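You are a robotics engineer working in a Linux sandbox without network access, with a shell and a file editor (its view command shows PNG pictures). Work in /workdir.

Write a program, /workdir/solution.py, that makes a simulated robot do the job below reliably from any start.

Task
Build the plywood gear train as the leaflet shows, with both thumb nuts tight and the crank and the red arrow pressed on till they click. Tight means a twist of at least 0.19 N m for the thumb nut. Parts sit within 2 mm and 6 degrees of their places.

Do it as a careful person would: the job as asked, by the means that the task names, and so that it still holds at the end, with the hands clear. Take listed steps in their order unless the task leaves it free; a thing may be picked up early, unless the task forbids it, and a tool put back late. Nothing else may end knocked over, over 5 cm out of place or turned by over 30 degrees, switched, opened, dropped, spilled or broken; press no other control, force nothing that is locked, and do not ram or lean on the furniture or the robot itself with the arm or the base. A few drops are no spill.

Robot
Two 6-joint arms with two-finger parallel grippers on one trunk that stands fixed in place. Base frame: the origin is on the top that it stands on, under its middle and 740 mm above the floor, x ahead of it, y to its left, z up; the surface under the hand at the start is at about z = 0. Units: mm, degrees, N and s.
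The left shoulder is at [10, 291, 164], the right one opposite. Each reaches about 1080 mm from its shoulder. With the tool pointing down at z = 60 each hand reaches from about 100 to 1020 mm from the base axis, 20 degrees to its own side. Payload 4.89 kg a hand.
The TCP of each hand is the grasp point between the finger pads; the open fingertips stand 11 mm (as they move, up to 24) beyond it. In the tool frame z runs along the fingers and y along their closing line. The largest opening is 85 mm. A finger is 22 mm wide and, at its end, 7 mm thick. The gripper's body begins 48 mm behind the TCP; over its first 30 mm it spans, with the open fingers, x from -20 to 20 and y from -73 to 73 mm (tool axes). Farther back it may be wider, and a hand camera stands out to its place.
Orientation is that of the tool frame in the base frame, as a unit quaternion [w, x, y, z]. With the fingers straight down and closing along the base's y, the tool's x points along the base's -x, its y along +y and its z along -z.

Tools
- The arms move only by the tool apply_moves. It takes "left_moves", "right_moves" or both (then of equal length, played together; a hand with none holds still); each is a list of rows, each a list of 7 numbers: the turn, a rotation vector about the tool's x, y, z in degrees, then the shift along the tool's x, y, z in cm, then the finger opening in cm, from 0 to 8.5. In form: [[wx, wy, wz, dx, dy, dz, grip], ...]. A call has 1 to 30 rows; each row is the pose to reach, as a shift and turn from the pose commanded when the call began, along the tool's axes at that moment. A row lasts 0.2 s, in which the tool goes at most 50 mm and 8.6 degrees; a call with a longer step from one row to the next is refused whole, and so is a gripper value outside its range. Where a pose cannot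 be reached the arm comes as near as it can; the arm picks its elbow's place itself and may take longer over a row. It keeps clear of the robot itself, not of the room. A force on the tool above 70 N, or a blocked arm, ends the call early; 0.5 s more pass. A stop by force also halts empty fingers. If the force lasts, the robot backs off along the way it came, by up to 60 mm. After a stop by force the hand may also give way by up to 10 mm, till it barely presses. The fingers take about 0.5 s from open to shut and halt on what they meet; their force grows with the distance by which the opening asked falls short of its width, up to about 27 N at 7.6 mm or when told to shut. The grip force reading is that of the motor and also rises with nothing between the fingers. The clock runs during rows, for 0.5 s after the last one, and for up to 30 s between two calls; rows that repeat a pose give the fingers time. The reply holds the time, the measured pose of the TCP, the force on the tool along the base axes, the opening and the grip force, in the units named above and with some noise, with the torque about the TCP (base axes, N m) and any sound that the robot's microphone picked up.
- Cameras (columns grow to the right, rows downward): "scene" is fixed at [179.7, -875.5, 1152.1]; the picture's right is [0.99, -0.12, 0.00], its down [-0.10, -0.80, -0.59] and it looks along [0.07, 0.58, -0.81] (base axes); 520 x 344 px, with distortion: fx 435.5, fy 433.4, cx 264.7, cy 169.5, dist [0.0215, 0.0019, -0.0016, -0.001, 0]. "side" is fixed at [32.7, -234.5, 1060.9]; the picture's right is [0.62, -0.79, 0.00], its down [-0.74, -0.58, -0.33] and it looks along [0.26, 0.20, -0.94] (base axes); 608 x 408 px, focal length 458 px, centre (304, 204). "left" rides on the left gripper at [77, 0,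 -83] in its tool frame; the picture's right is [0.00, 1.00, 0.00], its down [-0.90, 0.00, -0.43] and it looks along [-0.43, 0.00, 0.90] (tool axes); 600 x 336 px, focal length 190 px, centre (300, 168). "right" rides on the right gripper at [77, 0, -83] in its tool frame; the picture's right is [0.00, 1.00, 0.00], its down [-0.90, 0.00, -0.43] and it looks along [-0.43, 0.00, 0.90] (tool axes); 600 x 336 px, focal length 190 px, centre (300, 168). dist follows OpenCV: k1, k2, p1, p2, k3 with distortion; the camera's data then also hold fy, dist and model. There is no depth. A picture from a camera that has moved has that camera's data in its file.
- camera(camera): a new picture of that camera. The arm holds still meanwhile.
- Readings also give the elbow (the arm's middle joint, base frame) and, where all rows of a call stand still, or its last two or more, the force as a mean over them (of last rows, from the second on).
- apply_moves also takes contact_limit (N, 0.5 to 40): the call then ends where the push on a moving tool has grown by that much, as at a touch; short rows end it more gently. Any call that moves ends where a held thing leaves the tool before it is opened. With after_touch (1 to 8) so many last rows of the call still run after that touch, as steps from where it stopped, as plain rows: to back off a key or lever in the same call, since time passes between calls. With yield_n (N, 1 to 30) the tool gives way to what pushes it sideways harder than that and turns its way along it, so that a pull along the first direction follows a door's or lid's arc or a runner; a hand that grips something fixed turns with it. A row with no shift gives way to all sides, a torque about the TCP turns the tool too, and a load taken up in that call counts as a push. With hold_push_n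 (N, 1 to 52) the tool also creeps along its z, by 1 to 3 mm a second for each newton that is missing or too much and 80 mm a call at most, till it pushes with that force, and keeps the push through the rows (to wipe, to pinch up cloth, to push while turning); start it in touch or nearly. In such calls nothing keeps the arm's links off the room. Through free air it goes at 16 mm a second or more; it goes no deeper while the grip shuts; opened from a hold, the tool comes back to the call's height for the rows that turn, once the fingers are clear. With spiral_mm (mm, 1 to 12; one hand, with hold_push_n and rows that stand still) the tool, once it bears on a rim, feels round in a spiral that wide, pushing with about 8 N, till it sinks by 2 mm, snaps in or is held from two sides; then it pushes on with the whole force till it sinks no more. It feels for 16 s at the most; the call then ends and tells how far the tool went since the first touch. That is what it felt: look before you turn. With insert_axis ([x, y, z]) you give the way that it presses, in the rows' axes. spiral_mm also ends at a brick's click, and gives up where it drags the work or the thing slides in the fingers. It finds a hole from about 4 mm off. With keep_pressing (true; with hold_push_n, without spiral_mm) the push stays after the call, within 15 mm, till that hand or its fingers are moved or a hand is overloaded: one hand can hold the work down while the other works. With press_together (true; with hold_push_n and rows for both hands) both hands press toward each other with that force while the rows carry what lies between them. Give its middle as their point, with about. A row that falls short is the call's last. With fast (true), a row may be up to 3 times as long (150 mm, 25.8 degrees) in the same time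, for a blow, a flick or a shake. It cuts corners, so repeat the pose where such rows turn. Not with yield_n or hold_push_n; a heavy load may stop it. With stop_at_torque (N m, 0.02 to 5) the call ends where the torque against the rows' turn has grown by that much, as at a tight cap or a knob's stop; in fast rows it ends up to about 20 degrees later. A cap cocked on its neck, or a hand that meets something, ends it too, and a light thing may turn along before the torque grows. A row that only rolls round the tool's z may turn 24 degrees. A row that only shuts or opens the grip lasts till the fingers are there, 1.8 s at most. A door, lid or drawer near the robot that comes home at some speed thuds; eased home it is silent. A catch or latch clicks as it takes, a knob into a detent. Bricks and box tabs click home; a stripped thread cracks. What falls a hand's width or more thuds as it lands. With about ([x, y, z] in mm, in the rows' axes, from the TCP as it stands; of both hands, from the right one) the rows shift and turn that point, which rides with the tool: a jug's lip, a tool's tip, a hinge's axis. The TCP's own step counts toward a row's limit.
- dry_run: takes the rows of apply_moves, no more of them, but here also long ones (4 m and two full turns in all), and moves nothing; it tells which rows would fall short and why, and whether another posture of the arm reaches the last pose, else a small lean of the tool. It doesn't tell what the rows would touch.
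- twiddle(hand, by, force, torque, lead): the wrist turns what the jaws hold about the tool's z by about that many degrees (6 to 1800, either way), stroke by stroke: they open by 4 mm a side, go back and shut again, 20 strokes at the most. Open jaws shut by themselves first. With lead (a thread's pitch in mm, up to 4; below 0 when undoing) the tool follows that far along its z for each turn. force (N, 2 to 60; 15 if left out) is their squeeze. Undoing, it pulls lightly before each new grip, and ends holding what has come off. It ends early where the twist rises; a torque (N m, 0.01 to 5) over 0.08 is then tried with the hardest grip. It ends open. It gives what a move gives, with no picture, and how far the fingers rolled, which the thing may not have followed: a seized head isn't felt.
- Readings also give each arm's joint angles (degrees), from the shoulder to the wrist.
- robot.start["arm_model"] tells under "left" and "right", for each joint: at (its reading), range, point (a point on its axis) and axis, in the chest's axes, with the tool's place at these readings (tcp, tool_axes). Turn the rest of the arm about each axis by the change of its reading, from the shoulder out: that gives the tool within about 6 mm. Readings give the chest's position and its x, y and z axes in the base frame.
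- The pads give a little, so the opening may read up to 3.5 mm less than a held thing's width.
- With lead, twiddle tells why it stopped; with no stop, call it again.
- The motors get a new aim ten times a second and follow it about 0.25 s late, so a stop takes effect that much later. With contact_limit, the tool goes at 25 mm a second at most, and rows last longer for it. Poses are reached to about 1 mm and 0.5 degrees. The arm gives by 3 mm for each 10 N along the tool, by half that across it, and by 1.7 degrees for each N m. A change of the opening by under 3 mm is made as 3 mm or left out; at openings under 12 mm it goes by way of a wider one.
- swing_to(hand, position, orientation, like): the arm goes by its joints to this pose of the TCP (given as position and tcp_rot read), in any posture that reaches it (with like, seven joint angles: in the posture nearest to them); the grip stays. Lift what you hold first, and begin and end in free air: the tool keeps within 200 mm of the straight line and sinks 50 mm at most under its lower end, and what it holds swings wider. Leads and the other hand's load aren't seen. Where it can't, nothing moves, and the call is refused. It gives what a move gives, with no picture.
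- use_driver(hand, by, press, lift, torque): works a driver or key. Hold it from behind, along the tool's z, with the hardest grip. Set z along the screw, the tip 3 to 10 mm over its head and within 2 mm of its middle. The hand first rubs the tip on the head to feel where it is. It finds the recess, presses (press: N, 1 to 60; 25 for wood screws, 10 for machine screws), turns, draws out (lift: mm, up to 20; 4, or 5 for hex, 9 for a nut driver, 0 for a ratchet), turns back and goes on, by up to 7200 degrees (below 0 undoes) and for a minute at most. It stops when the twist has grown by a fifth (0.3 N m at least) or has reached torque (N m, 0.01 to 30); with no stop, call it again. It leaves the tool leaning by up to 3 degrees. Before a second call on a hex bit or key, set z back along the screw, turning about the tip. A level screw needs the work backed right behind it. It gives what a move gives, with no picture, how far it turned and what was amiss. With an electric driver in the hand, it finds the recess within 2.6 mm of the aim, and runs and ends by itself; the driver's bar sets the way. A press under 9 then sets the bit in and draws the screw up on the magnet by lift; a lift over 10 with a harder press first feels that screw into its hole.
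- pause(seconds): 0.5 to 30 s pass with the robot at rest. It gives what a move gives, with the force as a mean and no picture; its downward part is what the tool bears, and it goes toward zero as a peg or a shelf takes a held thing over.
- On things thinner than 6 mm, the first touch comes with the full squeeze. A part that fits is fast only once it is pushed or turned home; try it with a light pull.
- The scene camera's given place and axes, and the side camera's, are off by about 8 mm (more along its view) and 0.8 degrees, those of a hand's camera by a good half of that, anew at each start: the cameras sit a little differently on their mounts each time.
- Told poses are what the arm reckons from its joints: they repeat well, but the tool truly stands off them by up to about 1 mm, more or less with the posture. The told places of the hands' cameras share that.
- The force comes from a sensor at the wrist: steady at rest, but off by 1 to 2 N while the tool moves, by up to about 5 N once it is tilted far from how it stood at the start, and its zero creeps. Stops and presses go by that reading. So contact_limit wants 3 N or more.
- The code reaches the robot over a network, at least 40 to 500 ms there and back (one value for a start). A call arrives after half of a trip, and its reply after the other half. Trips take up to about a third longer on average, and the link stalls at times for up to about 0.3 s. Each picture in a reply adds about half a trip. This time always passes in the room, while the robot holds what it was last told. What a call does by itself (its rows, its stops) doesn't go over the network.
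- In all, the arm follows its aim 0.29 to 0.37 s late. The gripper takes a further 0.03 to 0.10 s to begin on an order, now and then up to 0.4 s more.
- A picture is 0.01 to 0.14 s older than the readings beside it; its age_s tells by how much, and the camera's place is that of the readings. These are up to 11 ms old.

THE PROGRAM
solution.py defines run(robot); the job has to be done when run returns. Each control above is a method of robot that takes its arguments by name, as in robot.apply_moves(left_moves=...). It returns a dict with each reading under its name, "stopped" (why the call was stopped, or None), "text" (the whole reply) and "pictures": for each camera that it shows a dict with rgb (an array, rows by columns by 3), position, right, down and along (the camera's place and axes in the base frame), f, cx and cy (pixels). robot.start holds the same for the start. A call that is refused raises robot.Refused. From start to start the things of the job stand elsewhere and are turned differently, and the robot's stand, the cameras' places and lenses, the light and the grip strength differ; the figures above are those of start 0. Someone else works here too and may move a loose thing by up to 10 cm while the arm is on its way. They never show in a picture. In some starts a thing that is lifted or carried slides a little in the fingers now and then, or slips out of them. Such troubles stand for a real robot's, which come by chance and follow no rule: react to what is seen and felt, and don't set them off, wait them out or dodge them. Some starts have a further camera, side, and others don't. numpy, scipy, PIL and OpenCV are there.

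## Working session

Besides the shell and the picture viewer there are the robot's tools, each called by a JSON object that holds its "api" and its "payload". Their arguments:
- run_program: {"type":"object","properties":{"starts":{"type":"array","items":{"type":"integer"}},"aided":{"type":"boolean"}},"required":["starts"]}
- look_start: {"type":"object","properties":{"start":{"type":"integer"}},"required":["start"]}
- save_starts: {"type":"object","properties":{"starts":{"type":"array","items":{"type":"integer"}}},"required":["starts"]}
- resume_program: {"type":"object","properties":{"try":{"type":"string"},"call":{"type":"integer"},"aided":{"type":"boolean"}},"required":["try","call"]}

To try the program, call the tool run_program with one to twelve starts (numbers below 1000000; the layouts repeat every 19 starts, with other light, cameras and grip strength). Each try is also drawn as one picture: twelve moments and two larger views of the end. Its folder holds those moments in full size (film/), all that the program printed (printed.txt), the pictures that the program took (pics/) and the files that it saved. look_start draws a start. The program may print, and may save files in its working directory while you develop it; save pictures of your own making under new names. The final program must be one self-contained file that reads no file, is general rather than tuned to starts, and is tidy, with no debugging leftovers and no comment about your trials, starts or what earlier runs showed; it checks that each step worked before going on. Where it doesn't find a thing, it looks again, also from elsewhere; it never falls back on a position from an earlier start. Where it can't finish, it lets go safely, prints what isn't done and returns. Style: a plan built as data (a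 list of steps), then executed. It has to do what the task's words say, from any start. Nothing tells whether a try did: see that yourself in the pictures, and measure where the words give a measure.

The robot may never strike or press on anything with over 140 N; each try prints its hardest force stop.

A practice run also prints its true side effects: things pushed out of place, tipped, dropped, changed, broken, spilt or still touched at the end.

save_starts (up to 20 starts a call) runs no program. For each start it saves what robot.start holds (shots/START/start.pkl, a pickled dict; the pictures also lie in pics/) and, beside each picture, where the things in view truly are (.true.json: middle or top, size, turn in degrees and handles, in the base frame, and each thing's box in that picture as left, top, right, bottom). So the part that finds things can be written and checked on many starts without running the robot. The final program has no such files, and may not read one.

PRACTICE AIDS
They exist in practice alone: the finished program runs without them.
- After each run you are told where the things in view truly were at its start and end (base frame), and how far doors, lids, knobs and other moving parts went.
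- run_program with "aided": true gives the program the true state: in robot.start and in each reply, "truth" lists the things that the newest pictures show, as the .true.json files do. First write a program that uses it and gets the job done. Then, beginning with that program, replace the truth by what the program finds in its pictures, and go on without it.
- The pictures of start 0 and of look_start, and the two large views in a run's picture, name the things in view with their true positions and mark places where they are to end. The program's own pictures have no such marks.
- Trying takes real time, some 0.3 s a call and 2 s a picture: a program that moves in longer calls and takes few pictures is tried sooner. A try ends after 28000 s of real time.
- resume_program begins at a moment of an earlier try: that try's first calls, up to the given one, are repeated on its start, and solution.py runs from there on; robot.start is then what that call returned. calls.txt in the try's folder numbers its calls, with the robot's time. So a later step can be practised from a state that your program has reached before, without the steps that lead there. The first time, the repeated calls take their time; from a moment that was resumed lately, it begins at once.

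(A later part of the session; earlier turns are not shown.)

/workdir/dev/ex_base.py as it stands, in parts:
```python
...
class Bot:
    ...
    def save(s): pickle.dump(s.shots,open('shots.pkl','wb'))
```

{"api": "run_program", "payload": {"starts": [312,313,314,315,316,317,318,332,335,336,337,340]}}

```text
start 312: the program ran to its end; ended at 1257 s after 547 calls; force stops 0; side effects: none; picture: runs/041_start312/film.png
truly, at the start (base frame, mm): gear train base middle [330.0, -49.0, 37.0], turned -45.0 degrees; drive pinion middle [386.0, 360.0, 50.0], turned -77.0 degrees; double gear middle [367.0, 217.0, 24.0], turned -4.0 degrees; double gear middle [177.0, 278.0, 8.0], turned 61.0 degrees; output gear middle [180.0, 135.0, 25.0], turned -31.0 degrees; short spacer middle [210.0, 385.0, 5.0], turned -171.0 degrees; tall spacer middle [291.0, 264.0, 25.0], turned 134.0 degrees; pillar sleeve middle [171.0, -259.0, 18.0], turned 120.0 degrees; pillar sleeve middle [307.0, -331.0, 34.0], turned 137.0 degrees; bridge plate middle [404.0, -355.0, 28.0], turned -96.0 degrees; thumb nut middle [267.0, -217.0, 22.0], turned 41.0 degrees; thumb nut middle [475.0, -369.0, 6.0], turned -3.0 degrees; crank middle [308.0, -381.0, 27.0], turned -66.0 degrees; arrow middle [299.0, -501.0, 6.0], turned 55.0 degrees; gear train leaflet middle [574.0, -10.0, 133.0], turned -91.0 degrees; bridge parts board middle [342.0, -349.0, 13.0], turned -96.0 degrees
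truly, at the end (base frame, mm): gear train base middle [328.0, -52.0, 37.0], turned -45.0 degrees; drive pinion middle [282.0, -7.0, 56.0], turned -46.0 degrees; double gear middle [313.0, -37.0, 30.0], turned -45.0 degrees; double gear middle [343.0, -67.0, 39.0], turned 136.0 degrees; output gear middle [373.0, -97.0, 65.0], turned -47.0 degrees; tall spacer middle [373.0, -97.0, 31.0], turned -160.0 degrees; pillar sleeve middle [249.0, 27.0, 38.0], turned -159.0 degrees; pillar sleeve middle [407.0, -131.0, 38.0], turned -43.0 degrees; bridge plate middle [327.0, -52.0, 59.0], turned 135.0 degrees; thumb nut middle [248.0, 27.0, 68.0], turned 3.0 degrees; thumb nut middle [407.0, -131.0, 68.0], turned -93.0 degrees; crank middle [274.0, -15.0, 91.0], turned -45.0 degrees; arrow middle [365.0, -105.0, 86.0], turned -45.0 degrees; gear parts board middle [320.0, 240.0, 8.0], turned -90.0 degrees; bridge parts board middle [342.0, -349.0, 13.0], turned -96.0 degrees
The gear train is built.

start 313: the program ran to its end; ended at 1262 s after 547 calls; force stops 0; side effects: none; picture: runs/041_start313/film.png
truly, at the start (base frame, mm): gear train base middle [314.0, 50.0, 37.0], turned 76.0 degrees; drive pinion middle [277.0, 507.0, 34.0], turned -142.0 degrees; double gear middle [364.0, 350.0, 24.0], turned -77.0 degrees; double gear middle [174.0, 185.0, 8.0], turned -52.0 degrees; output gear middle [197.0, 415.0, 33.0], turned -161.0 degrees; short spacer middle [394.0, 280.0, 21.0], turned 55.0 degrees; tall spacer middle [300.0, 371.0, 25.0], turned 155.0 degrees; pillar sleeve middle [442.0, -191.0, 18.0], turned -38.0 degrees; pillar sleeve middle [322.0, -203.0, 34.0], turned -90.0 degrees; bridge plate middle [382.0, -255.0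, 28.0], turned -90.0 degrees; thumb nut middle [261.0, -424.0, 6.0], turned 79.0 degrees; thumb nut middle [198.0, -206.0, 6.0], turned 91.0 degrees; crank middle [290.0, -291.0, 27.0], turned -60.0 degrees; arrow middle [172.0, -90.0, 6.0], turned 88.0 degrees; gear train leaflet middle [608.0, 17.0, 133.0], turned -90.0 degrees; bridge parts board middle [320.0, -255.0, 13.0], turned -90.0 degrees
truly, at the end (base frame, mm): gear train base middle [311.0, 50.0, 37.0], turned 76.0 degrees; drive pinion middle [296.0, -12.0, 56.0], turned -104.0 degrees; double gear middle [316.0, 70.0, 39.0], turned 78.0 degrees; double gear middle [306.0, 29.0, 30.0], turned 76.0 degrees; output gear middle [327.0, 112.0, 65.0], turned -107.0 degrees; short spacer middle [316.0, 70.0, 27.0], turned 55.0 degrees; tall spacer middle [327.0, 111.0, 31.0], turned -48.0 degrees; pillar sleeve middle [339.0, 158.0, 38.0], turned -82.0 degrees; pillar sleeve middle [284.0, -59.0, 38.0], turned -149.0 degrees; bridge plate middle [311.0, 50.0, 59.0], turned -104.0 degrees; thumb nut middle [339.0, 158.0, 68.0], turned -58.0 degrees; thumb nut middle [284.0, -59.0, 68.0], turned 6.0 degrees; crank middle [308.0, -15.0, 91.0], turned 76.0 degrees; arrow middle [337.0, 109.0, 86.0], turned 76.0 degrees; gear parts board middle [320.0, 340.0, 8.0], turned -90.0 degrees; bridge parts board middle [320.0, -255.0, 13.0], turned -90.0 degrees
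The gear train is built.

start 314: the program ran to its end; ended at 1199 s after 505 calls; force stops 0; side effects: none; picture: runs/041_start314/film.png
truly, at the start (base frame, mm): gear train base middle [295.0, 71.0, 37.0], turned 33.0 degrees; drive pinion middle [334.0, 234.0, 50.0], turned 69.0 degrees; double gear middle [355.0, 390.0, 24.0], turned -108.0 degrees; double gear middle [168.0, 274.0, 8.0], turned -83.0 degrees; output gear middle [415.0, 252.0, 41.0], turned -64.0 degrees; tall spacer middle [311.0, 325.0, 25.0], turned -128.0 degrees; pillar sleeve middle [337.0, -389.0, 34.0], turned 17.0 degrees; pillar sleeve middle [287.0, -227.0, 34.0], turned -83.0 degrees; bridge plate middle [392.0, -270.0, 28.0], turned -89.0 degrees; thumb nut middle [198.0, -139.0, 6.0], turned 92.0 degrees; thumb nut middle [370.0, -86.0, 6.0], turned 36.0 degrees; crank middle [300.0, -308.0, 27.0], turned -59.0 degrees; arrow middle [277.0, -181.0, 22.0], turned 106.0 degrees; gear train leaflet middle [585.0, 99.0, 133.0], turned -85.0 degrees; bridge parts board middle [330.0, -271.0, 13.0], turned -89.0 degrees; gear parts board middle [341.0, 338.0, 8.0], turned -91.0 degrees
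truly, at the end (base frame, mm): gear train base middle [295.0, 69.0, 37.0], turned 33.0 degrees; drive pinion middle [242.0, 34.0, 56.0], turned 33.0 degrees; double gear middle [313.0, 80.0, 39.0], turned 33.0 degrees; double gear middle [277.0, 57.0, 30.0], turned -147.0 degrees; output gear middle [349.0, 103.0, 65.0], turned -149.0 degrees; tall spacer middle [349.0, 104.0, 31.0], turned 62.0 degrees; pillar sleeve middle [389.0, 130.0, 38.0], turned -78.0 degrees; pillar sleeve middle [202.0, 8.0, 38.0], turned 148.0 degrees; bridge plate middle [296.0, 68.0, 59.0], turned -147.0 degrees; thumb nut middle [202.0, 8.0, 68.0], turned -56.0 degrees; thumb nut middle [389.0, 130.0, 68.0], turned -161.0 degrees; crank middle [249.0, 24.0, 91.0], turned 33.0 degrees; arrow middle [355.0, 94.0, 86.0], turned 33.0 degrees; gear parts board middle [342.0, 338.0, 8.0], turned -91.0 degrees; bridge parts board middle [330.0, -271.0, 13.0], turned -89.0 degrees
The gear train is built.

start 315: the program ran to its end; ended at 1293 s after 557 calls; force stops 0; side effects: none; picture: runs/041_start315/film.png
truly, at the start (base frame, mm): gear train base middle [268.0, 55.0, 37.0], turned -168.0 degrees; drive pinion middle [413.0, 375.0, 34.0], turned 12.0 degrees; double gear middle [318.0, 384.0, 24.0], turned -79.0 degrees; double gear middle [315.0, 521.0, 17.0], turned -118.0 degrees; output gear middle [388.0, 303.0, 33.0], turned 87.0 degrees; short spacer middle [326.0, 192.0, 5.0], turned -9.0 degrees; tall spacer middle [229.0, 400.0, 25.0], turned -92.0 degrees; pillar sleeve middle [364.0, -77.0, 18.0], turned -52.0 degrees; pillar sleeve middle [295.0, -269.0, 34.0], turned -170.0 degrees; bridge plate middle [332.0, -255.0, 28.0], turned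 -90.0 degrees; thumb nut middle [396.0, -307.0, 6.0], turned 40.0 degrees; thumb nut middle [410.0, -208.0, 6.0], turned 75.0 degrees; crank middle [246.0, -231.0, 27.0], turned -160.0 degrees; arrow middle [153.0, -221.0, 6.0], turned -151.0 degrees; gear train leaflet middle [523.0, 86.0, 133.0], turned -90.0 degrees; gear parts board middle [274.0, 376.0, 8.0], turned -92.0 degrees
truly, at the end (base frame, mm): gear train base middle [268.0, 52.0, 37.0], turned -168.0 degrees; drive pinion middle [331.0, 66.0, 56.0], turned -168.0 degrees; double gear middle [289.0, 57.0, 30.0], turned 13.0 degrees; double gear middle [247.0, 47.0, 39.0], turned 14.0 degrees; output gear middle [206.0, 39.0, 65.0], turned 10.0 degrees; short spacer middle [247.0, 48.0, 27.0], turned -64.0 degrees; pillar sleeve middle [378.0, 76.0, 38.0], turned -146.0 degrees; pillar sleeve middle [159.0, 29.0, 38.0], turned -149.0 degrees; bridge plate middle [268.0, 52.0, 59.0], turned -168.0 degrees; thumb nut middle [159.0, 29.0, 68.0], turned 25.0 degrees; thumb nut middle [378.0, 76.0, 68.0], turned -78.0 degrees; crank middle [328.0, 77.0, 91.0], turned -168.0 degrees; arrow middle [203.0, 49.0, 86.0], turned -168.0 degrees; gear parts board middle [274.0, 376.0, 8.0], turned -92.0 degrees; bridge parts board middle [270.0, -255.0, 13.0], turned -90.0 degrees
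the double gear on the second axle: the fingers did not close on the double gear as they should
The gear train is built.

start 316: the program ran to its end; ended at 1409 s after 556 calls; force stops 0; side effects: none; picture: runs/041_start316/film.png
truly, at the start (base frame, mm): gear train base middle [321.0, -31.0, 37.0], turned -154.0 degrees; drive pinion middle [382.0, 398.0, 34.0], turned -96.0 degrees; double gear middle [354.0, 194.0, 24.0], turned -6.0 degrees; double gear middle [232.0, 387.0, 17.0], turned -113.0 degrees; output gear middle [258.0, 170.0, 41.0], turned -78.0 degrees; short spacer middle [404.0, 270.0, 5.0], turned 23.0 degrees; tall spacer middle [298.0, 275.0, 25.0], turned 8.0 degrees; pillar sleeve middle [431.0, -357.0, 18.0], turned 148.0 degrees; pillar sleeve middle [334.0, -377.0, 34.0], turned 76.0 degrees; bridge plate middle [374.0, -380.0, 28.0], turned -92.0 degrees; thumb nut middle [211.0, -426.0, 12.0], turned 62.0 degrees; thumb nut middle [220.0, -185.0, 6.0], turned -50.0 degrees; crank middle [277.0, -365.0, 27.0], turned 18.0 degrees; arrow middle [440.0, -204.0, 6.0], turned 118.0 degrees; gear train leaflet middle [602.0, -36.0, 133.0], turned -85.0 degrees; gear parts board middle [302.0, 247.0, 8.0], turned -85.0 degrees
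truly, at the end (base frame, mm): gear train base middle [320.0, -32.0, 37.0], turned -154.0 degrees; drive pinion middle [378.0, -3.0, 56.0], turned 26.0 degrees; double gear middle [339.0, -22.0, 30.0], turned 26.0 degrees; double gear middle [301.0, -41.0, 39.0], turned 27.0 degrees; output gear middle [263.0, -60.0, 65.0], turned -155.0 degrees; short spacer middle [301.0, -41.0, 27.0], turned 49.0 degrees; tall spacer middle [263.0, -60.0, 31.0], turned -65.0 degrees; pillar sleeve middle [421.0, 18.0, 38.0], turned 140.0 degrees; pillar sleeve middle [220.0, -81.0, 38.0], turned -102.0 degrees; bridge plate middle [321.0, -31.0, 59.0], turned 26.0 degrees; thumb nut middle [220.0, -81.0, 68.0], turned -107.0 degrees; thumb nut middle [421.0, 18.0, 68.0], turned 143.0 degrees; crank middle [372.0, 7.0, 91.0], turned -154.0 degrees; arrow middle [258.0, -50.0, 86.0], turned -154.0 degrees; bridge parts board middle [312.0, -378.0, 13.0], turned -92.0 degrees; gear parts board middle [302.0, 247.0, 8.0], turned -85.0 degrees
The gear train is built.

start 317: the program ran to its end; ended at 1551 s after 588 calls; force stops 0; side effects: none; picture: runs/041_start317/film.png
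truly, at the start (base frame, mm): gear train base middle [320.0, 95.0, 37.0], turned -90.0 degrees; drive pinion middle [438.0, 544.0, 34.0], turned -117.0 degrees; double gear middle [364.0, 400.0, 24.0], turned -77.0 degrees; double gear middle [351.0, 558.0, 8.0], turned 98.0 degrees; output gear middle [210.0, 215.0, 25.0], turned -138.0 degrees; short spacer middle [397.0, 297.0, 21.0], turned 27.0 degrees; tall spacer middle [275.0, 387.0, 25.0], turned -88.0 degrees; pillar sleeve middle [250.0, -189.0, 34.0], turned 131.0 degrees; pillar sleeve middle [309.0, -146.0, 34.0], turned -87.0 degrees; bridge plate middle [372.0, -194.0, 28.0], turned -87.0 degrees; thumb nut middle [283.0, -390.0, 6.0], turned -24.0 degrees; thumb nut middle [183.0, -160.0, 6.0], turned -156.0 degrees; crank middle [282.0, -236.0, 27.0], turned -57.0 degrees; arrow middle [414.0, -10.0, 6.0], turned -80.0 degrees; gear train leaflet middle [581.0, 140.0, 133.0], turned -89.0 degrees; gear parts board middle [320.0, 390.0, 8.0], turned -90.0 degrees
truly, at the end (base frame, mm): gear train base middle [317.0, 95.0, 37.0], turned -90.0 degrees; drive pinion middle [317.0, 159.0, 56.0], turned -90.0 degrees; double gear middle [317.0, 116.0, 30.0], turned 90.0 degrees; double gear middle [318.0, 73.0, 39.0], turned -89.0 degrees; output gear middle [318.0, 31.0, 65.0], turned -92.0 degrees; short spacer middle [317.0, 73.0, 27.0], turned -109.0 degrees; tall spacer middle [318.0, 31.0, 31.0], turned 135.0 degrees; pillar sleeve middle [318.0, -17.0, 38.0], turned -159.0 degrees; pillar sleeve middle [317.0, 207.0, 38.0], turned -158.0 degrees; bridge plate middle [317.0, 94.0, 59.0], turned 90.0 degrees; thumb nut middle [318.0, -17.0, 68.0], turned 90.0 degrees; thumb nut middle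 [317.0, 207.0, 68.0], turned -121.0 degrees; crank middle [305.0, 159.0, 91.0], turned -90.0 degrees; arrow middle [307.0, 31.0, 86.0], turned -90.0 degrees; gear parts board middle [320.0, 390.0, 8.0], turned -90.0 degrees; bridge parts board middle [310.0, -198.0, 13.0], turned -87.0 degrees
the output gear on the fourth axle: the output gear seems to have moved
The gear train is built.

start 318: the program ran to its end; ended at 1398 s after 602 calls; force stops 0; side effects: none; picture: runs/041_start318/film.png
truly, at the start (base frame, mm): gear train base middle [281.0, -86.0, 37.0], turned -6.0 degrees; drive pinion middle [478.0, 236.0, 34.0], turned 170.0 degrees; double gear middle [308.0, 198.0, 24.0], turned 85.0 degrees; double gear middle [186.0, 55.0, 8.0], turned 53.0 degrees; output gear middle [153.0, 324.0, 25.0], turned 159.0 degrees; short spacer middle [222.0, 242.0, 21.0], turned 112.0 degrees; tall spacer middle [272.0, 286.0, 25.0], turned -161.0 degrees; pillar sleeve middle [448.0, -435.0, 18.0], turned -55.0 degrees; pillar sleeve middle [325.0, -316.0, 34.0], turned 6.0 degrees; bridge plate middle [368.0, -323.0, 28.0], turned -92.0 degrees; thumb nut middle [445.0, -267.0, 6.0], turned -138.0 degrees; crank middle [274.0, -355.0, 27.0], turned -62.0 degrees; arrow middle [243.0, -441.0, 22.0], turned 103.0 degrees; gear train leaflet middle [601.0, -94.0, 133.0], turned -91.0 degrees; bridge parts board middle [306.0, -320.0, 13.0], turned -92.0 degrees; gear parts board middle [308.0, 259.0, 8.0], turned -73.0 degrees
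truly, at the end (base frame, mm): gear train base middle [280.0, -89.0, 37.0], turned -6.0 degrees; double gear middle [301.0, -92.0, 39.0], turned 175.0 degrees; double gear middle [259.0, -87.0, 30.0], turned 171.0 degrees; output gear middle [343.0, -96.0, 65.0], turned -8.0 degrees; tall spacer middle [344.0, -96.0, 31.0], turned 57.0 degrees; pillar sleeve middle [391.0, -102.0, 38.0], turned 105.0 degrees; pillar sleeve middle [169.0, -77.0, 38.0], turned -75.0 degrees; bridge plate middle [280.0, -89.0, 59.0], turned 174.0 degrees; thumb nut middle [169.0, -77.0, 68.0], turned 99.0 degrees; thumb nut middle [391.0, -102.0, 68.0], turned 22.0 degrees; gear parts board middle [308.0, 259.0, 8.0], turned -73.0 degrees; bridge parts board middle [306.0, -320.0, 13.0], turned -92.0 degrees
The gear train is built.

start 332: the program ran to its end; ended at 1346 s after 560 calls; force stops 0; side effects: none; picture: runs/041_start332/film.png
truly, at the start (base frame, mm): gear train base middle [314.0, 50.0, 37.0], turned 76.0 degrees; drive pinion middle [277.0, 507.0, 34.0], turned -142.0 degrees; double gear middle [364.0, 350.0, 24.0], turned -77.0 degrees; double gear middle [174.0, 185.0, 8.0], turned -52.0 degrees; output gear middle [197.0, 415.0, 33.0], turned -161.0 degrees; short spacer middle [394.0, 280.0, 21.0], turned 55.0 degrees; tall spacer middle [300.0, 371.0, 25.0], turned 155.0 degrees; pillar sleeve middle [442.0, -191.0, 18.0], turned -38.0 degrees; pillar sleeve middle [322.0, -203.0, 34.0], turned -90.0 degrees; bridge plate middle [382.0, -255.0, 28.0], turned -90.0 degrees; thumb nut middle [261.0, -424.0, 6.0], turned 79.0 degrees; thumb nut middle [198.0, -206.0, 6.0], turned 91.0 degrees; crank middle [290.0, -291.0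, 27.0], turned -60.0 degrees; arrow middle [172.0, -90.0, 6.0], turned 88.0 degrees; gear train leaflet middle [608.0, 17.0, 133.0], turned -90.0 degrees; gear parts board middle [320.0, 340.0, 8.0], turned -90.0 degrees
truly, at the end (base frame, mm): gear train base middle [312.0, 49.0, 37.0], turned 76.0 degrees; drive pinion middle [296.0, -13.0, 56.0], turned -104.0 degrees; double gear middle [317.0, 70.0, 39.0], turned 76.0 degrees; double gear middle [307.0, 28.0, 30.0], turned 76.0 degrees; output gear middle [327.0, 111.0, 65.0], turned -105.0 degrees; short spacer middle [317.0, 70.0, 27.0], turned 129.0 degrees; pillar sleeve middle [339.0, 158.0, 38.0], turned 117.0 degrees; pillar sleeve middle [284.0, -59.0, 38.0], turned 177.0 degrees; bridge plate middle [311.0, 49.0, 59.0], turned -104.0 degrees; thumb nut middle [339.0, 158.0, 68.0], turned -80.0 degrees; thumb nut middle [284.0, -59.0, 68.0], turned 125.0 degrees; crank middle [308.0, -16.0, 91.0], turned 76.0 degrees; arrow middle [337.0, 108.0, 86.0], turned 76.0 degrees; gear parts board middle [320.0, 340.0, 8.0], turned -90.0 degrees; bridge parts board middle [320.0, -255.0, 13.0], turned -90.0 degrees
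The gear train is built.

start 335: the program ran to its end; ended at 1437 s after 615 calls; force stops 0; side effects: none; picture: runs/041_start335/film.png
truly, at the start (base frame, mm): gear train base middle [321.0, -31.0, 37.0], turned -154.0 degrees; drive pinion middle [382.0, 399.0, 34.0], turned -96.0 degrees; double gear middle [354.0, 194.0, 24.0], turned -6.0 degrees; double gear middle [232.0, 387.0, 17.0], turned -113.0 degrees; output gear middle [258.0, 170.0, 41.0], turned -78.0 degrees; short spacer middle [404.0, 270.0, 5.0], turned 23.0 degrees; tall spacer middle [298.0, 275.0, 25.0], turned 8.0 degrees; pillar sleeve middle [431.0, -357.0, 18.0], turned 148.0 degrees; pillar sleeve middle [334.0, -377.0, 34.0], turned 76.0 degrees; bridge plate middle [374.0, -380.0, 28.0], turned -92.0 degrees; thumb nut middle [211.0, -426.0, 12.0], turned 62.0 degrees; thumb nut middle [220.0, -185.0, 6.0], turned -50.0 degrees; crank middle [277.0, -365.0, 27.0], turned 18.0 degrees; arrow middle [440.0, -204.0, 6.0], turned 118.0 degrees; gear train leaflet middle [602.0, -36.0, 133.0], turned -85.0 degrees; gear parts board middle [302.0, 247.0, 8.0], turned -85.0 degrees
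truly, at the end (base frame, mm): gear train base middle [319.0, -33.0, 37.0], turned -153.0 degrees; drive pinion middle [377.0, -4.0, 56.0], turned 27.0 degrees; double gear middle [339.0, -23.0, 30.0], turned 26.0 degrees; double gear middle [301.0, -42.0, 39.0], turned -151.0 degrees; output gear middle [262.0, -61.0, 65.0], turned 24.0 degrees; short spacer middle [300.0, -42.0, 27.0], turned -130.0 degrees; tall spacer middle [262.0, -61.0, 31.0], turned -165.0 degrees; pillar sleeve middle [420.0, 18.0, 38.0], turned 166.0 degrees; pillar sleeve middle [219.0, -83.0, 38.0], turned -41.0 degrees; bridge plate middle [320.0, -32.0, 59.0], turned 27.0 degrees; thumb nut middle [219.0, -83.0, 68.0], turned -33.0 degrees; thumb nut middle [420.0, 17.0, 68.0], turned 162.0 degrees; crank middle [371.0, 7.0, 91.0], turned -153.0 degrees; arrow middle [257.0, -51.0, 86.0], turned -155.0 degrees; bridge parts board middle [312.0, -377.0, 13.0], turned -92.0 degrees; gear parts board middle [302.0, 247.0, 8.0], turned -85.0 degrees
The gear train is built.

start 336: the program ran to its end; ended at 1582 s after 710 calls; force stops 0; side effects: none; picture: runs/041_start336/film.png
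truly, at the start (base frame, mm): gear train base middle [320.0, 95.0, 37.0], turned -90.0 degrees; drive pinion middle [438.0, 544.0, 34.0], turned -117.0 degrees; double gear middle [364.0, 400.0, 24.0], turned -77.0 degrees; double gear middle [351.0, 558.0, 8.0], turned 98.0 degrees; output gear middle [210.0, 215.0, 25.0], turned -138.0 degrees; short spacer middle [397.0, 297.0, 21.0], turned 27.0 degrees; tall spacer middle [275.0, 387.0, 25.0], turned -88.0 degrees; pillar sleeve middle [250.0, -189.0, 34.0], turned 131.0 degrees; pillar sleeve middle [309.0, -146.0, 34.0], turned -87.0 degrees; bridge plate middle [372.0, -194.0, 28.0], turned -87.0 degrees; thumb nut middle [283.0, -390.0, 6.0], turned -24.0 degrees; thumb nut middle [183.0, -160.0, 6.0], turned -156.0 degrees; crank middle [282.0, -236.0, 27.0], turned -57.0 degrees; arrow middle [414.0, -10.0, 6.0], turned -80.0 degrees; gear train leaflet middle [581.0, 140.0, 133.0], turned -89.0 degrees; gear parts board middle [320.0, 390.0, 8.0], turned -90.0 degrees
truly, at the end (base frame, mm): gear train base middle [318.0, 95.0, 37.0], turned -90.0 degrees; drive pinion middle [318.0, 159.0, 56.0], turned 90.0 degrees; double gear middle [318.0, 116.0, 30.0], turned 90.0 degrees; double gear middle [318.0, 73.0, 39.0], turned 92.0 degrees; output gear middle [318.0, 31.0, 65.0], turned -92.0 degrees; short spacer middle [318.0, 73.0, 27.0], turned -157.0 degrees; tall spacer middle [318.0, 31.0, 31.0], turned -67.0 degrees; pillar sleeve middle [318.0, -18.0, 38.0], turned -109.0 degrees; pillar sleeve middle [317.0, 207.0, 38.0], turned -45.0 degrees; bridge plate middle [318.0, 95.0, 59.0], turned -90.0 degrees; thumb nut middle [317.0, 207.0, 68.0], turned -75.0 degrees; thumb nut middle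 [318.0, -17.0, 68.0], turned 44.0 degrees; crank middle [306.0, 159.0, 91.0], turned -90.0 degrees; arrow middle [307.0, 31.0, 86.0], turned -90.0 degrees; gear parts board middle [320.0, 390.0, 8.0], turned -90.0 degrees; bridge parts board middle [310.0, -198.0, 13.0], turned -87.0 degrees
the thumb nut tight on the first post: there is no clear way for the thumb nut
the thumb nut tight on the first post: the thumb nut is no longer where it was
The gear train is built.

start 337: the program ran to its end; ended at 1528 s after 596 calls; force stops 0; side effects: none; picture: runs/041_start337/film.png
truly, at the start (base frame, mm): gear train base middle [281.0, -86.0, 37.0], turned -6.0 degrees; drive pinion middle [478.0, 236.0, 34.0], turned 170.0 degrees; double gear middle [308.0, 198.0, 24.0], turned 85.0 degrees; double gear middle [186.0, 55.0, 8.0], turned 53.0 degrees; output gear middle [153.0, 324.0, 25.0], turned 159.0 degrees; short spacer middle [222.0, 242.0, 21.0], turned 112.0 degrees; tall spacer middle [272.0, 286.0, 25.0], turned -161.0 degrees; pillar sleeve middle [448.0, -435.0, 18.0], turned -55.0 degrees; pillar sleeve middle [325.0, -316.0, 34.0], turned 6.0 degrees; bridge plate middle [368.0, -323.0, 28.0], turned -92.0 degrees; thumb nut middle [445.0, -267.0, 6.0], turned -138.0 degrees; thumb nut middle [190.0, -242.0, 6.0], turned 148.0 degrees; crank middle [274.0, -355.0, 27.0], turned -62.0 degrees; arrow middle [243.0, -441.0, 22.0], turned 103.0 degrees; gear train leaflet middle [601.0, -94.0, 133.0], turned -91.0 degrees; bridge parts board middle [306.0, -320.0, 13.0], turned -92.0 degrees
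truly, at the end (base frame, mm): gear train base middle [280.0, -88.0, 37.0], turned -6.0 degrees; double gear middle [301.0, -90.0, 39.0], turned 174.0 degrees; double gear middle [259.0, -86.0, 30.0], turned 174.0 degrees; output gear middle [344.0, -95.0, 65.0], turned -7.0 degrees; short spacer middle [301.0, -90.0, 27.0], turned -142.0 degrees; tall spacer middle [344.0, -95.0, 31.0], turned -97.0 degrees; pillar sleeve middle [391.0, -100.0, 38.0], turned 151.0 degrees; pillar sleeve middle [169.0, -76.0, 38.0], turned -75.0 degrees; bridge plate middle [281.0, -88.0, 59.0], turned 174.0 degrees; thumb nut middle [169.0, -76.0, 68.0], turned -99.0 degrees; thumb nut middle [391.0, -100.0, 68.0], turned 142.0 degrees; crank middle [216.0, -93.0, 91.0], turned -6.0 degrees; arrow middle [342.0, -106.0, 86.0], turned -6.0 degrees; gear parts board middle [308.0, 259.0, 8.0], turned -73.0 degrees; bridge parts board middle [306.0, -320.0, 13.0], turned -92.0 degrees
the double gear on the third axle: the fingers did not close on the double gear as they should
The gear train is built.

start 340: the program ran to its end; ended at 1504 s after 609 calls; force stops 0; side effects: none; picture: runs/041_start340/film.png
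truly, at the start (base frame, mm): gear train base middle [322.0, -9.0, 37.0], turned -99.0 degrees; drive pinion middle [465.0, 244.0, 34.0], turned 26.0 degrees; double gear middle [364.0, 300.0, 24.0], turned -77.0 degrees; double gear middle [201.0, 301.0, 15.0], turned -75.0 degrees; output gear middle [407.0, 176.0, 41.0], turned 2.0 degrees; short spacer middle [242.0, 458.0, 5.0], turned 131.0 degrees; tall spacer middle [274.0, 312.0, 25.0], turned -90.0 degrees; pillar sleeve middle [421.0, -155.0, 18.0], turned -84.0 degrees; pillar sleeve middle [324.0, -284.0, 34.0], turned -147.0 degrees; bridge plate middle [408.0, -311.0, 28.0], turned -82.0 degrees; thumb nut middle [339.0, -430.0, 22.0], turned 1.0 degrees; thumb nut middle [230.0, -343.0, 6.0], turned -37.0 degrees; crank middle [322.0, -360.0, 27.0], turned -52.0 degrees; arrow middle [193.0, -392.0, 6.0], turned 27.0 degrees; gear train leaflet middle [595.0, -20.0, 133.0], turned -96.0 degrees; bridge parts board middle [347.0, -320.0, 13.0], turned -82.0 degrees
truly, at the end (base frame, mm): gear train base middle [319.0, -9.0, 37.0], turned -99.0 degrees; drive pinion middle [329.0, 54.0, 56.0], turned -102.0 degrees; double gear middle [322.0, 12.0, 30.0], turned 84.0 degrees; double gear middle [315.0, -30.0, 39.0], turned -98.0 degrees; output gear middle [308.0, -72.0, 65.0], turned 79.0 degrees; short spacer middle [315.0, -30.0, 27.0], turned 32.0 degrees; pillar sleeve middle [336.0, 102.0, 38.0], turned 103.0 degrees; pillar sleeve middle [301.0, -120.0, 38.0], turned -14.0 degrees; bridge plate middle [319.0, -9.0, 59.0], turned -99.0 degrees; thumb nut middle [301.0, -120.0, 68.0], turned -114.0 degrees; thumb nut middle [336.0, 101.0, 68.0], turned -93.0 degrees; crank middle [317.0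, 57.0, 91.0], turned -102.0 degrees; arrow middle [298.0, -71.0, 86.0], turned -99.0 degrees; gear parts board middle [320.0, 290.0, 8.0], turned -90.0 degrees; bridge parts board middle [347.0, -320.0, 13.0], turned -82.0 degrees
the double gear on the second axle: the fingers did not close on the double gear as they should
The gear train is built.
```

```bash
cd /workdir && cat dev/check_end.py && cat /tmp/e40.txt | head -3 && ls runs/041_start318 runs/041_start318/film && for s in 312 313 314 315 316 317 318 332 335 336 337 340; do echo "== $s"; cat runs/041_start$s/printed.txt; done
```

```text
import sys,numpy as np
# per start: base x y yaw | name x y z [yaw] ...
SEAT={'p':[(-63.9,0,56.3)],'d':[(-21.3,0,29.5),(21.3,0,38.5)],'o':[(63.9,0,65.3)],'s':[(21.3,0,26.5)],'t':[(63.9,0,31)],'v':[(-111.9,0,38),(111.9,0,38)],
      'b':[(0,0,59)],'n':[(-111.9,0,68),(111.9,0,68)],'c':[(-63.9,-12,90.8)],'a':[(63.9,-11.1,85.8)]}
w=lambda a,p=360:(a+p/2)%p-p/2
for line in open(sys.argv[1]):
    n,base,*parts=[p.split() for p in line.split('|')]
    x,y,yaw=map(float,base); c,s=np.cos(np.radians(yaw)),np.sin(np.radians(yaw)); worst=(0,''); turns={}
    for k,*v in parts:
        v=list(map(float,v)); dx,dy=v[0]-x,v[1]-y; l=np.array([c*dx+s*dy,-s*dx+c*dy,v[2]])
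        worst=max(worst,(round(min(np.linalg.norm(l-q) for q in SEAT[k]),1),k))
        if len(v)>3: turns[k]=w(v[3]-yaw,180 if k=='b' else 360)
    print(n[0],len(parts),'parts; worst',float(worst[0]),worst[1],{k:float(t) for k,t in turns.items()})
300|308 139 -96|p 314 203 56|d 306 118 39|d 310 160 30|o 301 76 65|t 301 75 31|v 296 28 38|v 320 251 38|b 307 139 59 84|n 320 250 68|n 295 28 68|c 302 204 91 -96|a 290 77 86 -97
301|323 60 -2|p 259 62 56|d 302 61 30|d 344 60 39|o 387 58 65|s 345 59 27|t 387 58 31|v 211 63 38|v 435 57 38|b 323 60 59 178|n 211 63 68|n 435 57 68|c 259 50 91 -1|a 387 47 86 -2
302|319 -9 -100|p 330 54 56|d 323 12 30|d 316 -30 39|o 308 -73 65|s 316 -30 27|t 308 -73 31|v 337 101 38|v 300 -120 38|b 319 -9 59 80|n 301 -120 68|n 338 101 68|c 318 56 91 -100|a 298 -71 86 -100
runs/041_start318:
calls.txt
film
film.png
pics
printed.txt
solution.py

runs/041_start318/film:
00_0s.png
01_42s.png
02_84s.png
03_151s.png
04_212s.png
05_303s.png
06_380s.png
07_531s.png
08_817s.png
09_1045s.png
10_1223s.png
11_1398s.png
== 312
The gear train is built.
== 313
The gear train is built.
== 314
The gear train is built.
== 315
the double gear on the second axle: the fingers did not close on the double gear as they should
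The gear train is built.
== 316
The gear train is built.
== 317
the output gear on the fourth axle: the output gear seems to have moved
The gear train is built.
== 318
The gear train is built.
== 332
The gear train is built.
== 335
The gear train is built.
== 336
the thumb nut tight on the first post: there is no clear way for the thumb nut
the thumb nut tight on the first post: the thumb nut is no longer where it was
The gear train is built.
== 337
the double gear on the third axle: the fingers did not close on the double gear as they should
The gear train is built.
== 340
the double gear on the second axle: the fingers did not close on the double gear as they should
The gear train is built.
```

View /workdir/runs/041_start318/film.png

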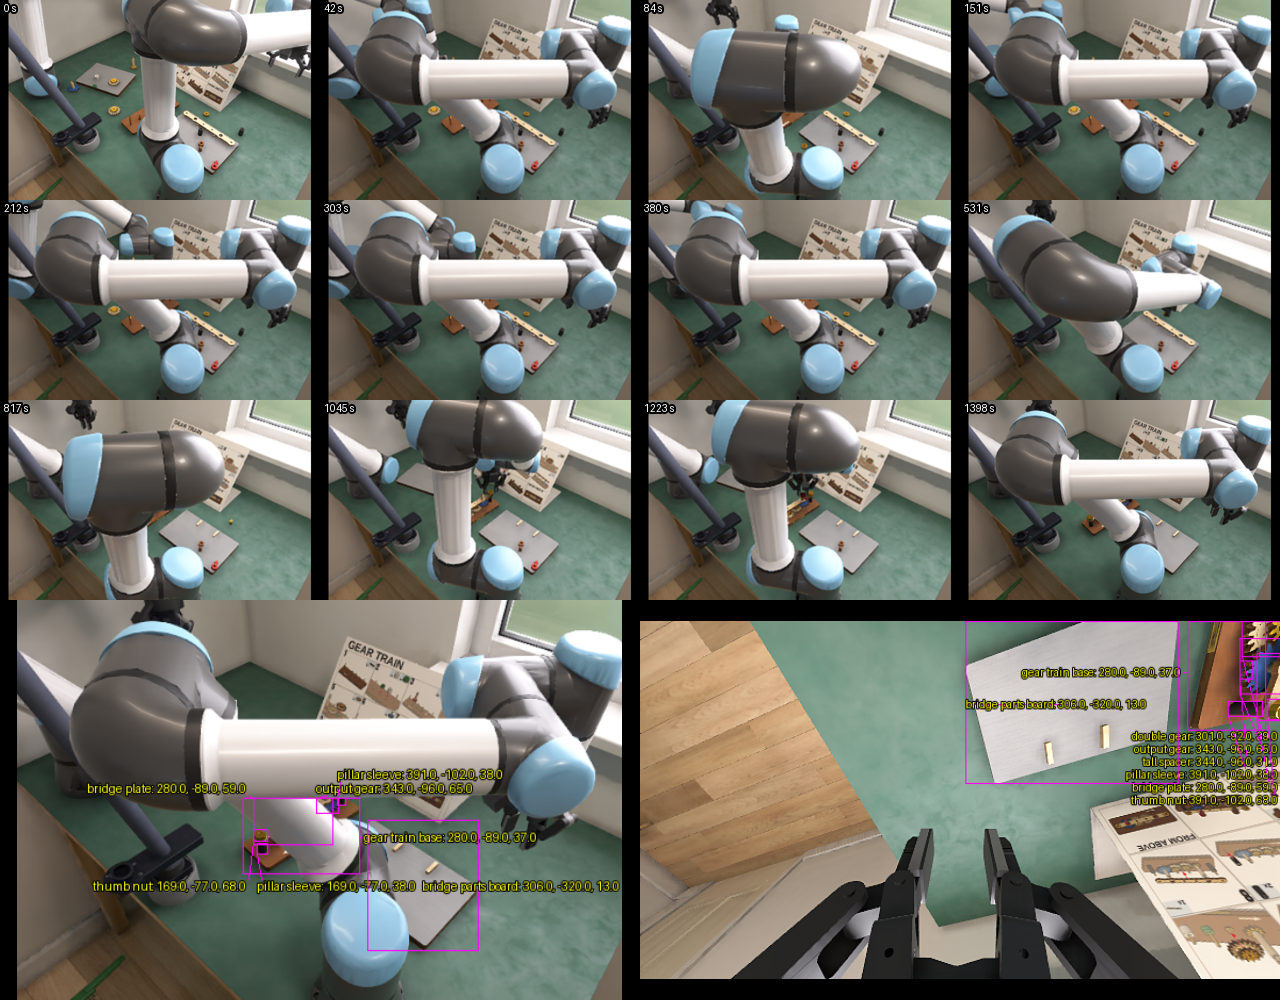

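```bash
cd /workdir && cat > /tmp/e41.txt <<'E'
312|328 -52 -45|p 282 -7 56|d 313 -37 30|d 343 -67 39|o 373 -97 65|t 373 -97 31|v 249 27 38|v 407 -131 38|b 327 -52 59 135|n 248 27 68|n 407 -131 68|c 274 -15 91 -45|a 365 -105 86 -45
313|311 50 76|p 296 -12 56|d 316 70 39|d 306 29 30|o 327 112 65|s 316 70 27|t 327 111 31|v 339 158 38|v 284 -59 38|b 311 50 59 -104|n 339 158 68|n 284 -59 68|c 308 -15 91 76|a 337 109 86 76
314|295 69 33|p 242 34 56|d 313 80 39|d 277 57 30|o 349 103 65|t 349 104 31|v 389 130 38|v 202 8 38|b 296 68 59 -147|n 202 8 68|n 389 130 68|c 249 24 91 33|a 355 94 86 33
315|268 52 -168|p 331 66 56|d 289 57 30|d 247 47 39|o 206 39 65|s 247 48 27|v 378 76 38|v 159 29 38|b 268 52 59 -168|n 159 29 68|n 378 76 68|c 328 77 91 -168|a 203 49 86 -168
316|320 -32 -154|p 378 -3 56|d 339 -22 30|d 301 -41 39|o 263 -60 65|s 301 -41 27|t 263 -60 31|v 421 18 38|v 220 -81 38|b 321 -31 59 26|n 220 -81 68|n 421 18 68|c 372 7 91 -154|a 258 -50 86 -154
317|317 95 -90|p 317 159 56|d 317 116 30|d 318 73 39|o 318 31 65|s 317 73 27|t 318 31 31|v 318 -17 38|v 317 207 38|b 317 94 59 90|n 318 -17 68|n 317 207 68|c 305 159 91 -90|a 307 31 86 -90
318|280 -89 -6|d 301 -92 39|d 259 -87 30|o 343 -96 65|t 344 -96 31|v 391 -102 38|v 169 -77 38|b 280 -89 59 174|n 169 -77 68|n 391 -102 68
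332|312 49 76|p 296 -13 56|d 317 70 39|d 307 28 30|o 327 111 65|s 317 70 27|v 339 158 38|v 284 -59 38|b 311 49 59 -104|n 339 158 68|n 284 -59 68|c 308 -16 91 76|a 337 108 86 76
335|319 -33 -153|p 377 -4 56|d 339 -23 30|d 301 -42 39|o 262 -61 65|s 300 -42 27|t 262 -61 31|v 420 18 38|v 219 -83 38|b 320 -32 59 27|n 219 -83 68|n 420 17 68|c 371 7 91 -153|a 257 -51 86 -155
336|318 95 -90|p 318 159 56|d 318 116 30|d 318 73 39|o 318 31 65|s 318 73 27|t 318 31 31|v 318 -18 38|v 317 207 38|b 318 95 59 -90|n 317 207 68|n 318 -17 68|c 306 159 91 -90|a 307 31 86 -90
337|280 -88 -6|d 301 -90 39|d 259 -86 30|o 344 -95 65|s 301 -90 27|t 344 -95 31|v 391 -100 38|v 169 -76 38|b 281 -88 59 174|n 169 -76 68|n 391 -100 68|c 216 -93 91 -6|a 342 -106 86 -6
340|319 -9 -99|p 329 54 56|d 322 12 30|d 315 -30 39|o 308 -72 65|s 315 -30 27|v 336 102 38|v 301 -120 38|b 319 -9 59 -99|n 301 -120 68|n 336 101 68|c 317 57 91 -102|a 298 -71 86 -99
E
python dev/check_end.py /tmp/e41.txt; ls runs/041_start318/pics | tail -14; tail -25 runs/041_start318/calls.txt | cut -c1-220; md5sum solution.py runs/041_start318/solution.py
```

```text
312 12 parts; worst 1.0 b {'b': 0.0, 'c': 0.0, 'a': 0.0}
313 13 parts; worst 1.1 v {'b': 0.0, 'c': 0.0, 'a': 0.0}
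314 12 parts; worst 1.4 b {'b': 0.0, 'c': 0.0, 'a': 0.0}
315 12 parts; worst 0.9 v {'b': 0.0, 'c': 0.0, 'a': 0.0}
316 13 parts; worst 1.4 b {'b': 0.0, 'c': 0.0, 'a': 0.0}
317 13 parts; worst 1.3 d {'b': 0.0, 'c': 0.0, 'a': 0.0}
318 9 parts; worst 1.3 v {'b': 0.0}
332 12 parts; worst 1.3 a {'b': 0.0, 'c': 0.0, 'a': 0.0}
335 13 parts; worst 1.5 n {'b': 0.0, 'c': 0.0, 'a': -2.0}
336 13 parts; worst 1.1 v {'b': 0.0, 'c': 0.0, 'a': 0.0}
337 12 parts; worst 1.0 b {'b': 0.0, 'c': 0.0, 'a': 0.0}
340 12 parts; worst 1.1 o {'b': 0.0, 'c': -3.0, 'a': 0.0}
630_right.json
630_right.png
640_right.json
640_right.png
643_right.json
643_right.png
646_right.json
646_right.png
649_right.json
649_right.png
652_right.json
652_right.png
655_right.json
655_right.png
578 1361.5 s apply_moves
579 1362.6 s apply_moves
580 1363.8 s apply_moves
581 1364.9 s apply_moves
582 1366.4 s apply_moves
583 1368.0 s apply_moves
584 1369.0 s pause
585 1369.1 s camera
586 1371.9 s apply_moves
587 1372.9 s pause
588 1373.0 s camera
589 1375.5 s apply_moves
590 1376.6 s pause
591 1376.7 s camera
592 1380.0 s apply_moves
593 1381.0 s pause
594 1381.1 s camera
595 1383.7 s apply_moves
596 1384.8 s pause
597 1384.8 s camera
598 1387.6 s apply_moves
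599 1388.7 s pause
600 1388.7 s camera
601 1392.0 s apply_moves
602 1398.0 s apply_moves
6ddafa37af33eee01a13274b37c74da0  solution.py
6ddafa37af33eee01a13274b37c74da0  runs/041_start318/solution.py
```

```bash
cd /workdir && python - <<'E'
from PIL import Image
import glob
fs=sorted(glob.glob('runs/041_start318/pics/*_right.png'))[-6:]
W,H=600,336
im=Image.new('RGB',(W*2,H*3))
for i,f in enumerate(fs):
    im.paste(Image.open(f).convert('RGB'),((i%2)*W,(i//2)*H))
im=im.resize((1500,1260),Image.LANCZOS)
im.save('v/end318.png'); print(fs)
E
grep -n "^def \|^class \|^    def " solution.py | sed -n 100,260p
```

```text
['runs/041_start318/pics/640_right.png', 'runs/041_start318/pics/643_right.png', 'runs/041_start318/pics/646_right.png', 'runs/041_start318/pics/649_right.png', 'runs/041_start318/pics/652_right.png', 'runs/041_start318/pics/655_right.png']
861:    def open_pixels(self, solids):
867:    def nearest_edges(self, pixels, normals, width):
884:    def compare(self, kind, pose, solids, width):
906:def leverage(axes, points, pulls):
912:def near(solids, place, reach):
916:def fit(kind, start, views, solids=(), spread=FREE, widths=(3, 2, 1.5, 1, 1), axes=None):
934:def calibrate(arms, pose, close, far):
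956:def colour_cast(view):
966:def mat_edge(views, starts, way):
990:def rotations(vectors):
994:class Search:
997:    def __init__(self, views, known, beneath=()):
1006:    def add(self, thing):
1019:    def floor(self, kind, points):
1029:    def resting(self, kind, turns, anchors, places):
1039:    def settled(self, kind, pose):
1043:    def seeds(self, kind, patch, area):
1060:    def best_views(self, kind, place, count):
1068:    def scores(self, kind, poses, views):
1090:    def climb(self, kind, patch, turns, seed, views, tilting, keep=10, brood=20):
1106:    def sureness(self, kind, pose, views, support):
1119:    def polish(self, kind, pose, views):
1128:    def spun(self, kind, pose, views):
1135:    def examine(self, kind, patch, seed):
1154:    def may_stand(self, kind, pose, area):
1158:    def find(self, kind, area=TABLE, doubted=()):
1171:    def hanging(self, kind, seat, top):
1194:class Trouble(Exception):
1198:def straight(start, goal, step=4.0):
1205:def creeping(*corners):
1211:def spaced(start, poses, stride):
1223:def rows_for(arm, poses):
1229:class Rig:
1232:    def __init__(self, robot):
1239:    def other(self, arm):
1242:    def solids(self, *but):
1247:    def call(self, control, **arguments):
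1261:    def let_fall(self, part, pose):
1266:    def in_reach(self, arm, poses):
1272:    def play(self, arm, poses, **options):
1290:    def follow(self, arm, poses, stride=44.0):
1298:    def glide(self, arm, goal, stride=25.0, via=None):
1302:    def feel(self, arm, goal, limit, via=None):
1309:    def set_grip(self, arm, opening):
1313:    def gaps(self, arm, poses, opening, solids, load=NO_LOAD, daring=0, moving=False):
1318:    def routes(self, arm, goal, load):
1338:    def sweep(arm, corners, curved):
1351:    def route(self, arm, goal):
1366:    def go(self, arm, goal):
1395:def around(place, reach):
1399:def room_walls(left, back):
1405:def read_square(gear, views, solids, reach=90):
1415:def best_fit(kind, starts, views, solids, *options):
1417:    def best(spins):
1429:class Bench(Rig):
1432:    def __init__(self, robot):
1442:    def picture(self, arm):
1446:    def park(self, arm):
1450:    def look_at(self, arm, target, distance, swing=0, leans=LEANS, slack=180):
1462:    def overview(self, x):
1470:    def find_base(self):
1491:    def find_walls(self, views, x, y):
1498:    def scan(self, arm, distance=280):
1506:    def circle_base(self, arm, distance):
1513:    def survey(self):
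1528:    def take_stock(self, views, area=TABLE):
1539:    def turn_cradle(self):
1545:    def loose(self, kind):
1548:    def missing(self, kind):
1551:    def others(self, thing):
1554:    def on_base(self, part):
1557:    def spot(self, thing, views, reach):
1577:    def nearest_arm(self, place):
1580:    def arms_by_distance(self, place):
1583:    def look_close(self, arm, target, distance, swing, leans):
1589:    def look_round(self, arm, target, distance=120):
1594:    def study(self, thing):
1616:    def walk_round(self, arm, thing, first, sure):
1638:    def hunt(self, kind):
1655:    def refit_base(self, view):
1666:    def check_base(self, views):
1672:    def find_base_again(self):
1680:    def move_base(self, pose):
1699:def grasps(kind, handle):
1725:def ranks(groups):
1730:def settling_turns(kind, tilt):
1743:def lean_of(tools):
1747:def backed(tools, distance, upward=False):
1754:def unlike(tools, others, least):
1761:class Picks:
1772:class Move:
1784:class Planner(Bench):
1787:    def __init__(self, robot):
1792:    def room(self, arm, tools, shut, opening, solids, own=(), upward=False):
1807:    def picks(self, arm, part, thorough=False):
1830:    def options(self, arm, part, thorough):
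1837:    def best_pair(self, part, picks, goals, worth):
1853:    def direct_move(self, arm, part, seat):
1866:    def free_spots(self, arm, part):
1883:    def setting_down(self, part, options, turn_sets, before):
1899:    def righting_move(self, arm, part, thorough=False, before=None):
1904:    def clearing_moves(self, arm, part, thorough=False):
1910:    def preparing_move(self, arm, part, thorough=False):
1921:    def prospect(self, part, move, seat):
1928:    def best_move(self, part, seat):
1942:    def moves(self, part, seat):
1956:    def choose_move(self, part, seat):
1959:    def drags(self, part):
2000:class Step:
2012:    def __str__(self):
2016:class Handler(Planner):
2019:    def way_in(self, part, move):
2032:    def seize(self, part, move, views):
2065:    def drag(self, part):
2077:    def take(self, part, seat, views):
2089:    def see_load(self, view):
2104:    def release(self, arm):
2109:    def rise(self, arm):
2114:    def carry(self, arm, tool, above):
2120:    def set_down(self, arm, goal):
2128:    def recover(self):
2144:class Builder(Handler):
2147:    def __init__(self, robot):
2152:    def gear_on(self, axle):
2155:    def seat(self, step, driven=True):
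2163:    def over(self, arm, step, twin, z):
2168:    def height(kind, pose):
2172:    def read_shaft(self, gear):
2179:    def refit_spin(self, gear, views, spins=(0,)):
2188:    def line_up(self, arm, step):
2197:    def bring_over(self, arm, step, twin):
2204:    def lower(self, arm, step, tool):
2225:    def straighten(self, arm, step, twin):
2234:    def find_on_pin(self, step, part, views, least=FAIR_FIT):
2249:    def look_at_pin(self, step):
2253:    def slide_on(self, arm, step, twin):
2268:    def locate(self, step):
2286:    def put_on(self, step):
2302:    def stand_over(self, first, place, opening, sweep=0):
2318:    def twiddle(self, arm, **arguments):
2324:    def screw_down(self, arm, step):
2350:    def press_home(self, arm, step):
2366:    def true_up(self):
2374:    def point(self, step):
2392:    def find_fault(self, step):
2410:    def attempt(self, step, count):
2425:    def carry_out(self, step):
2464:def run(robot):
```

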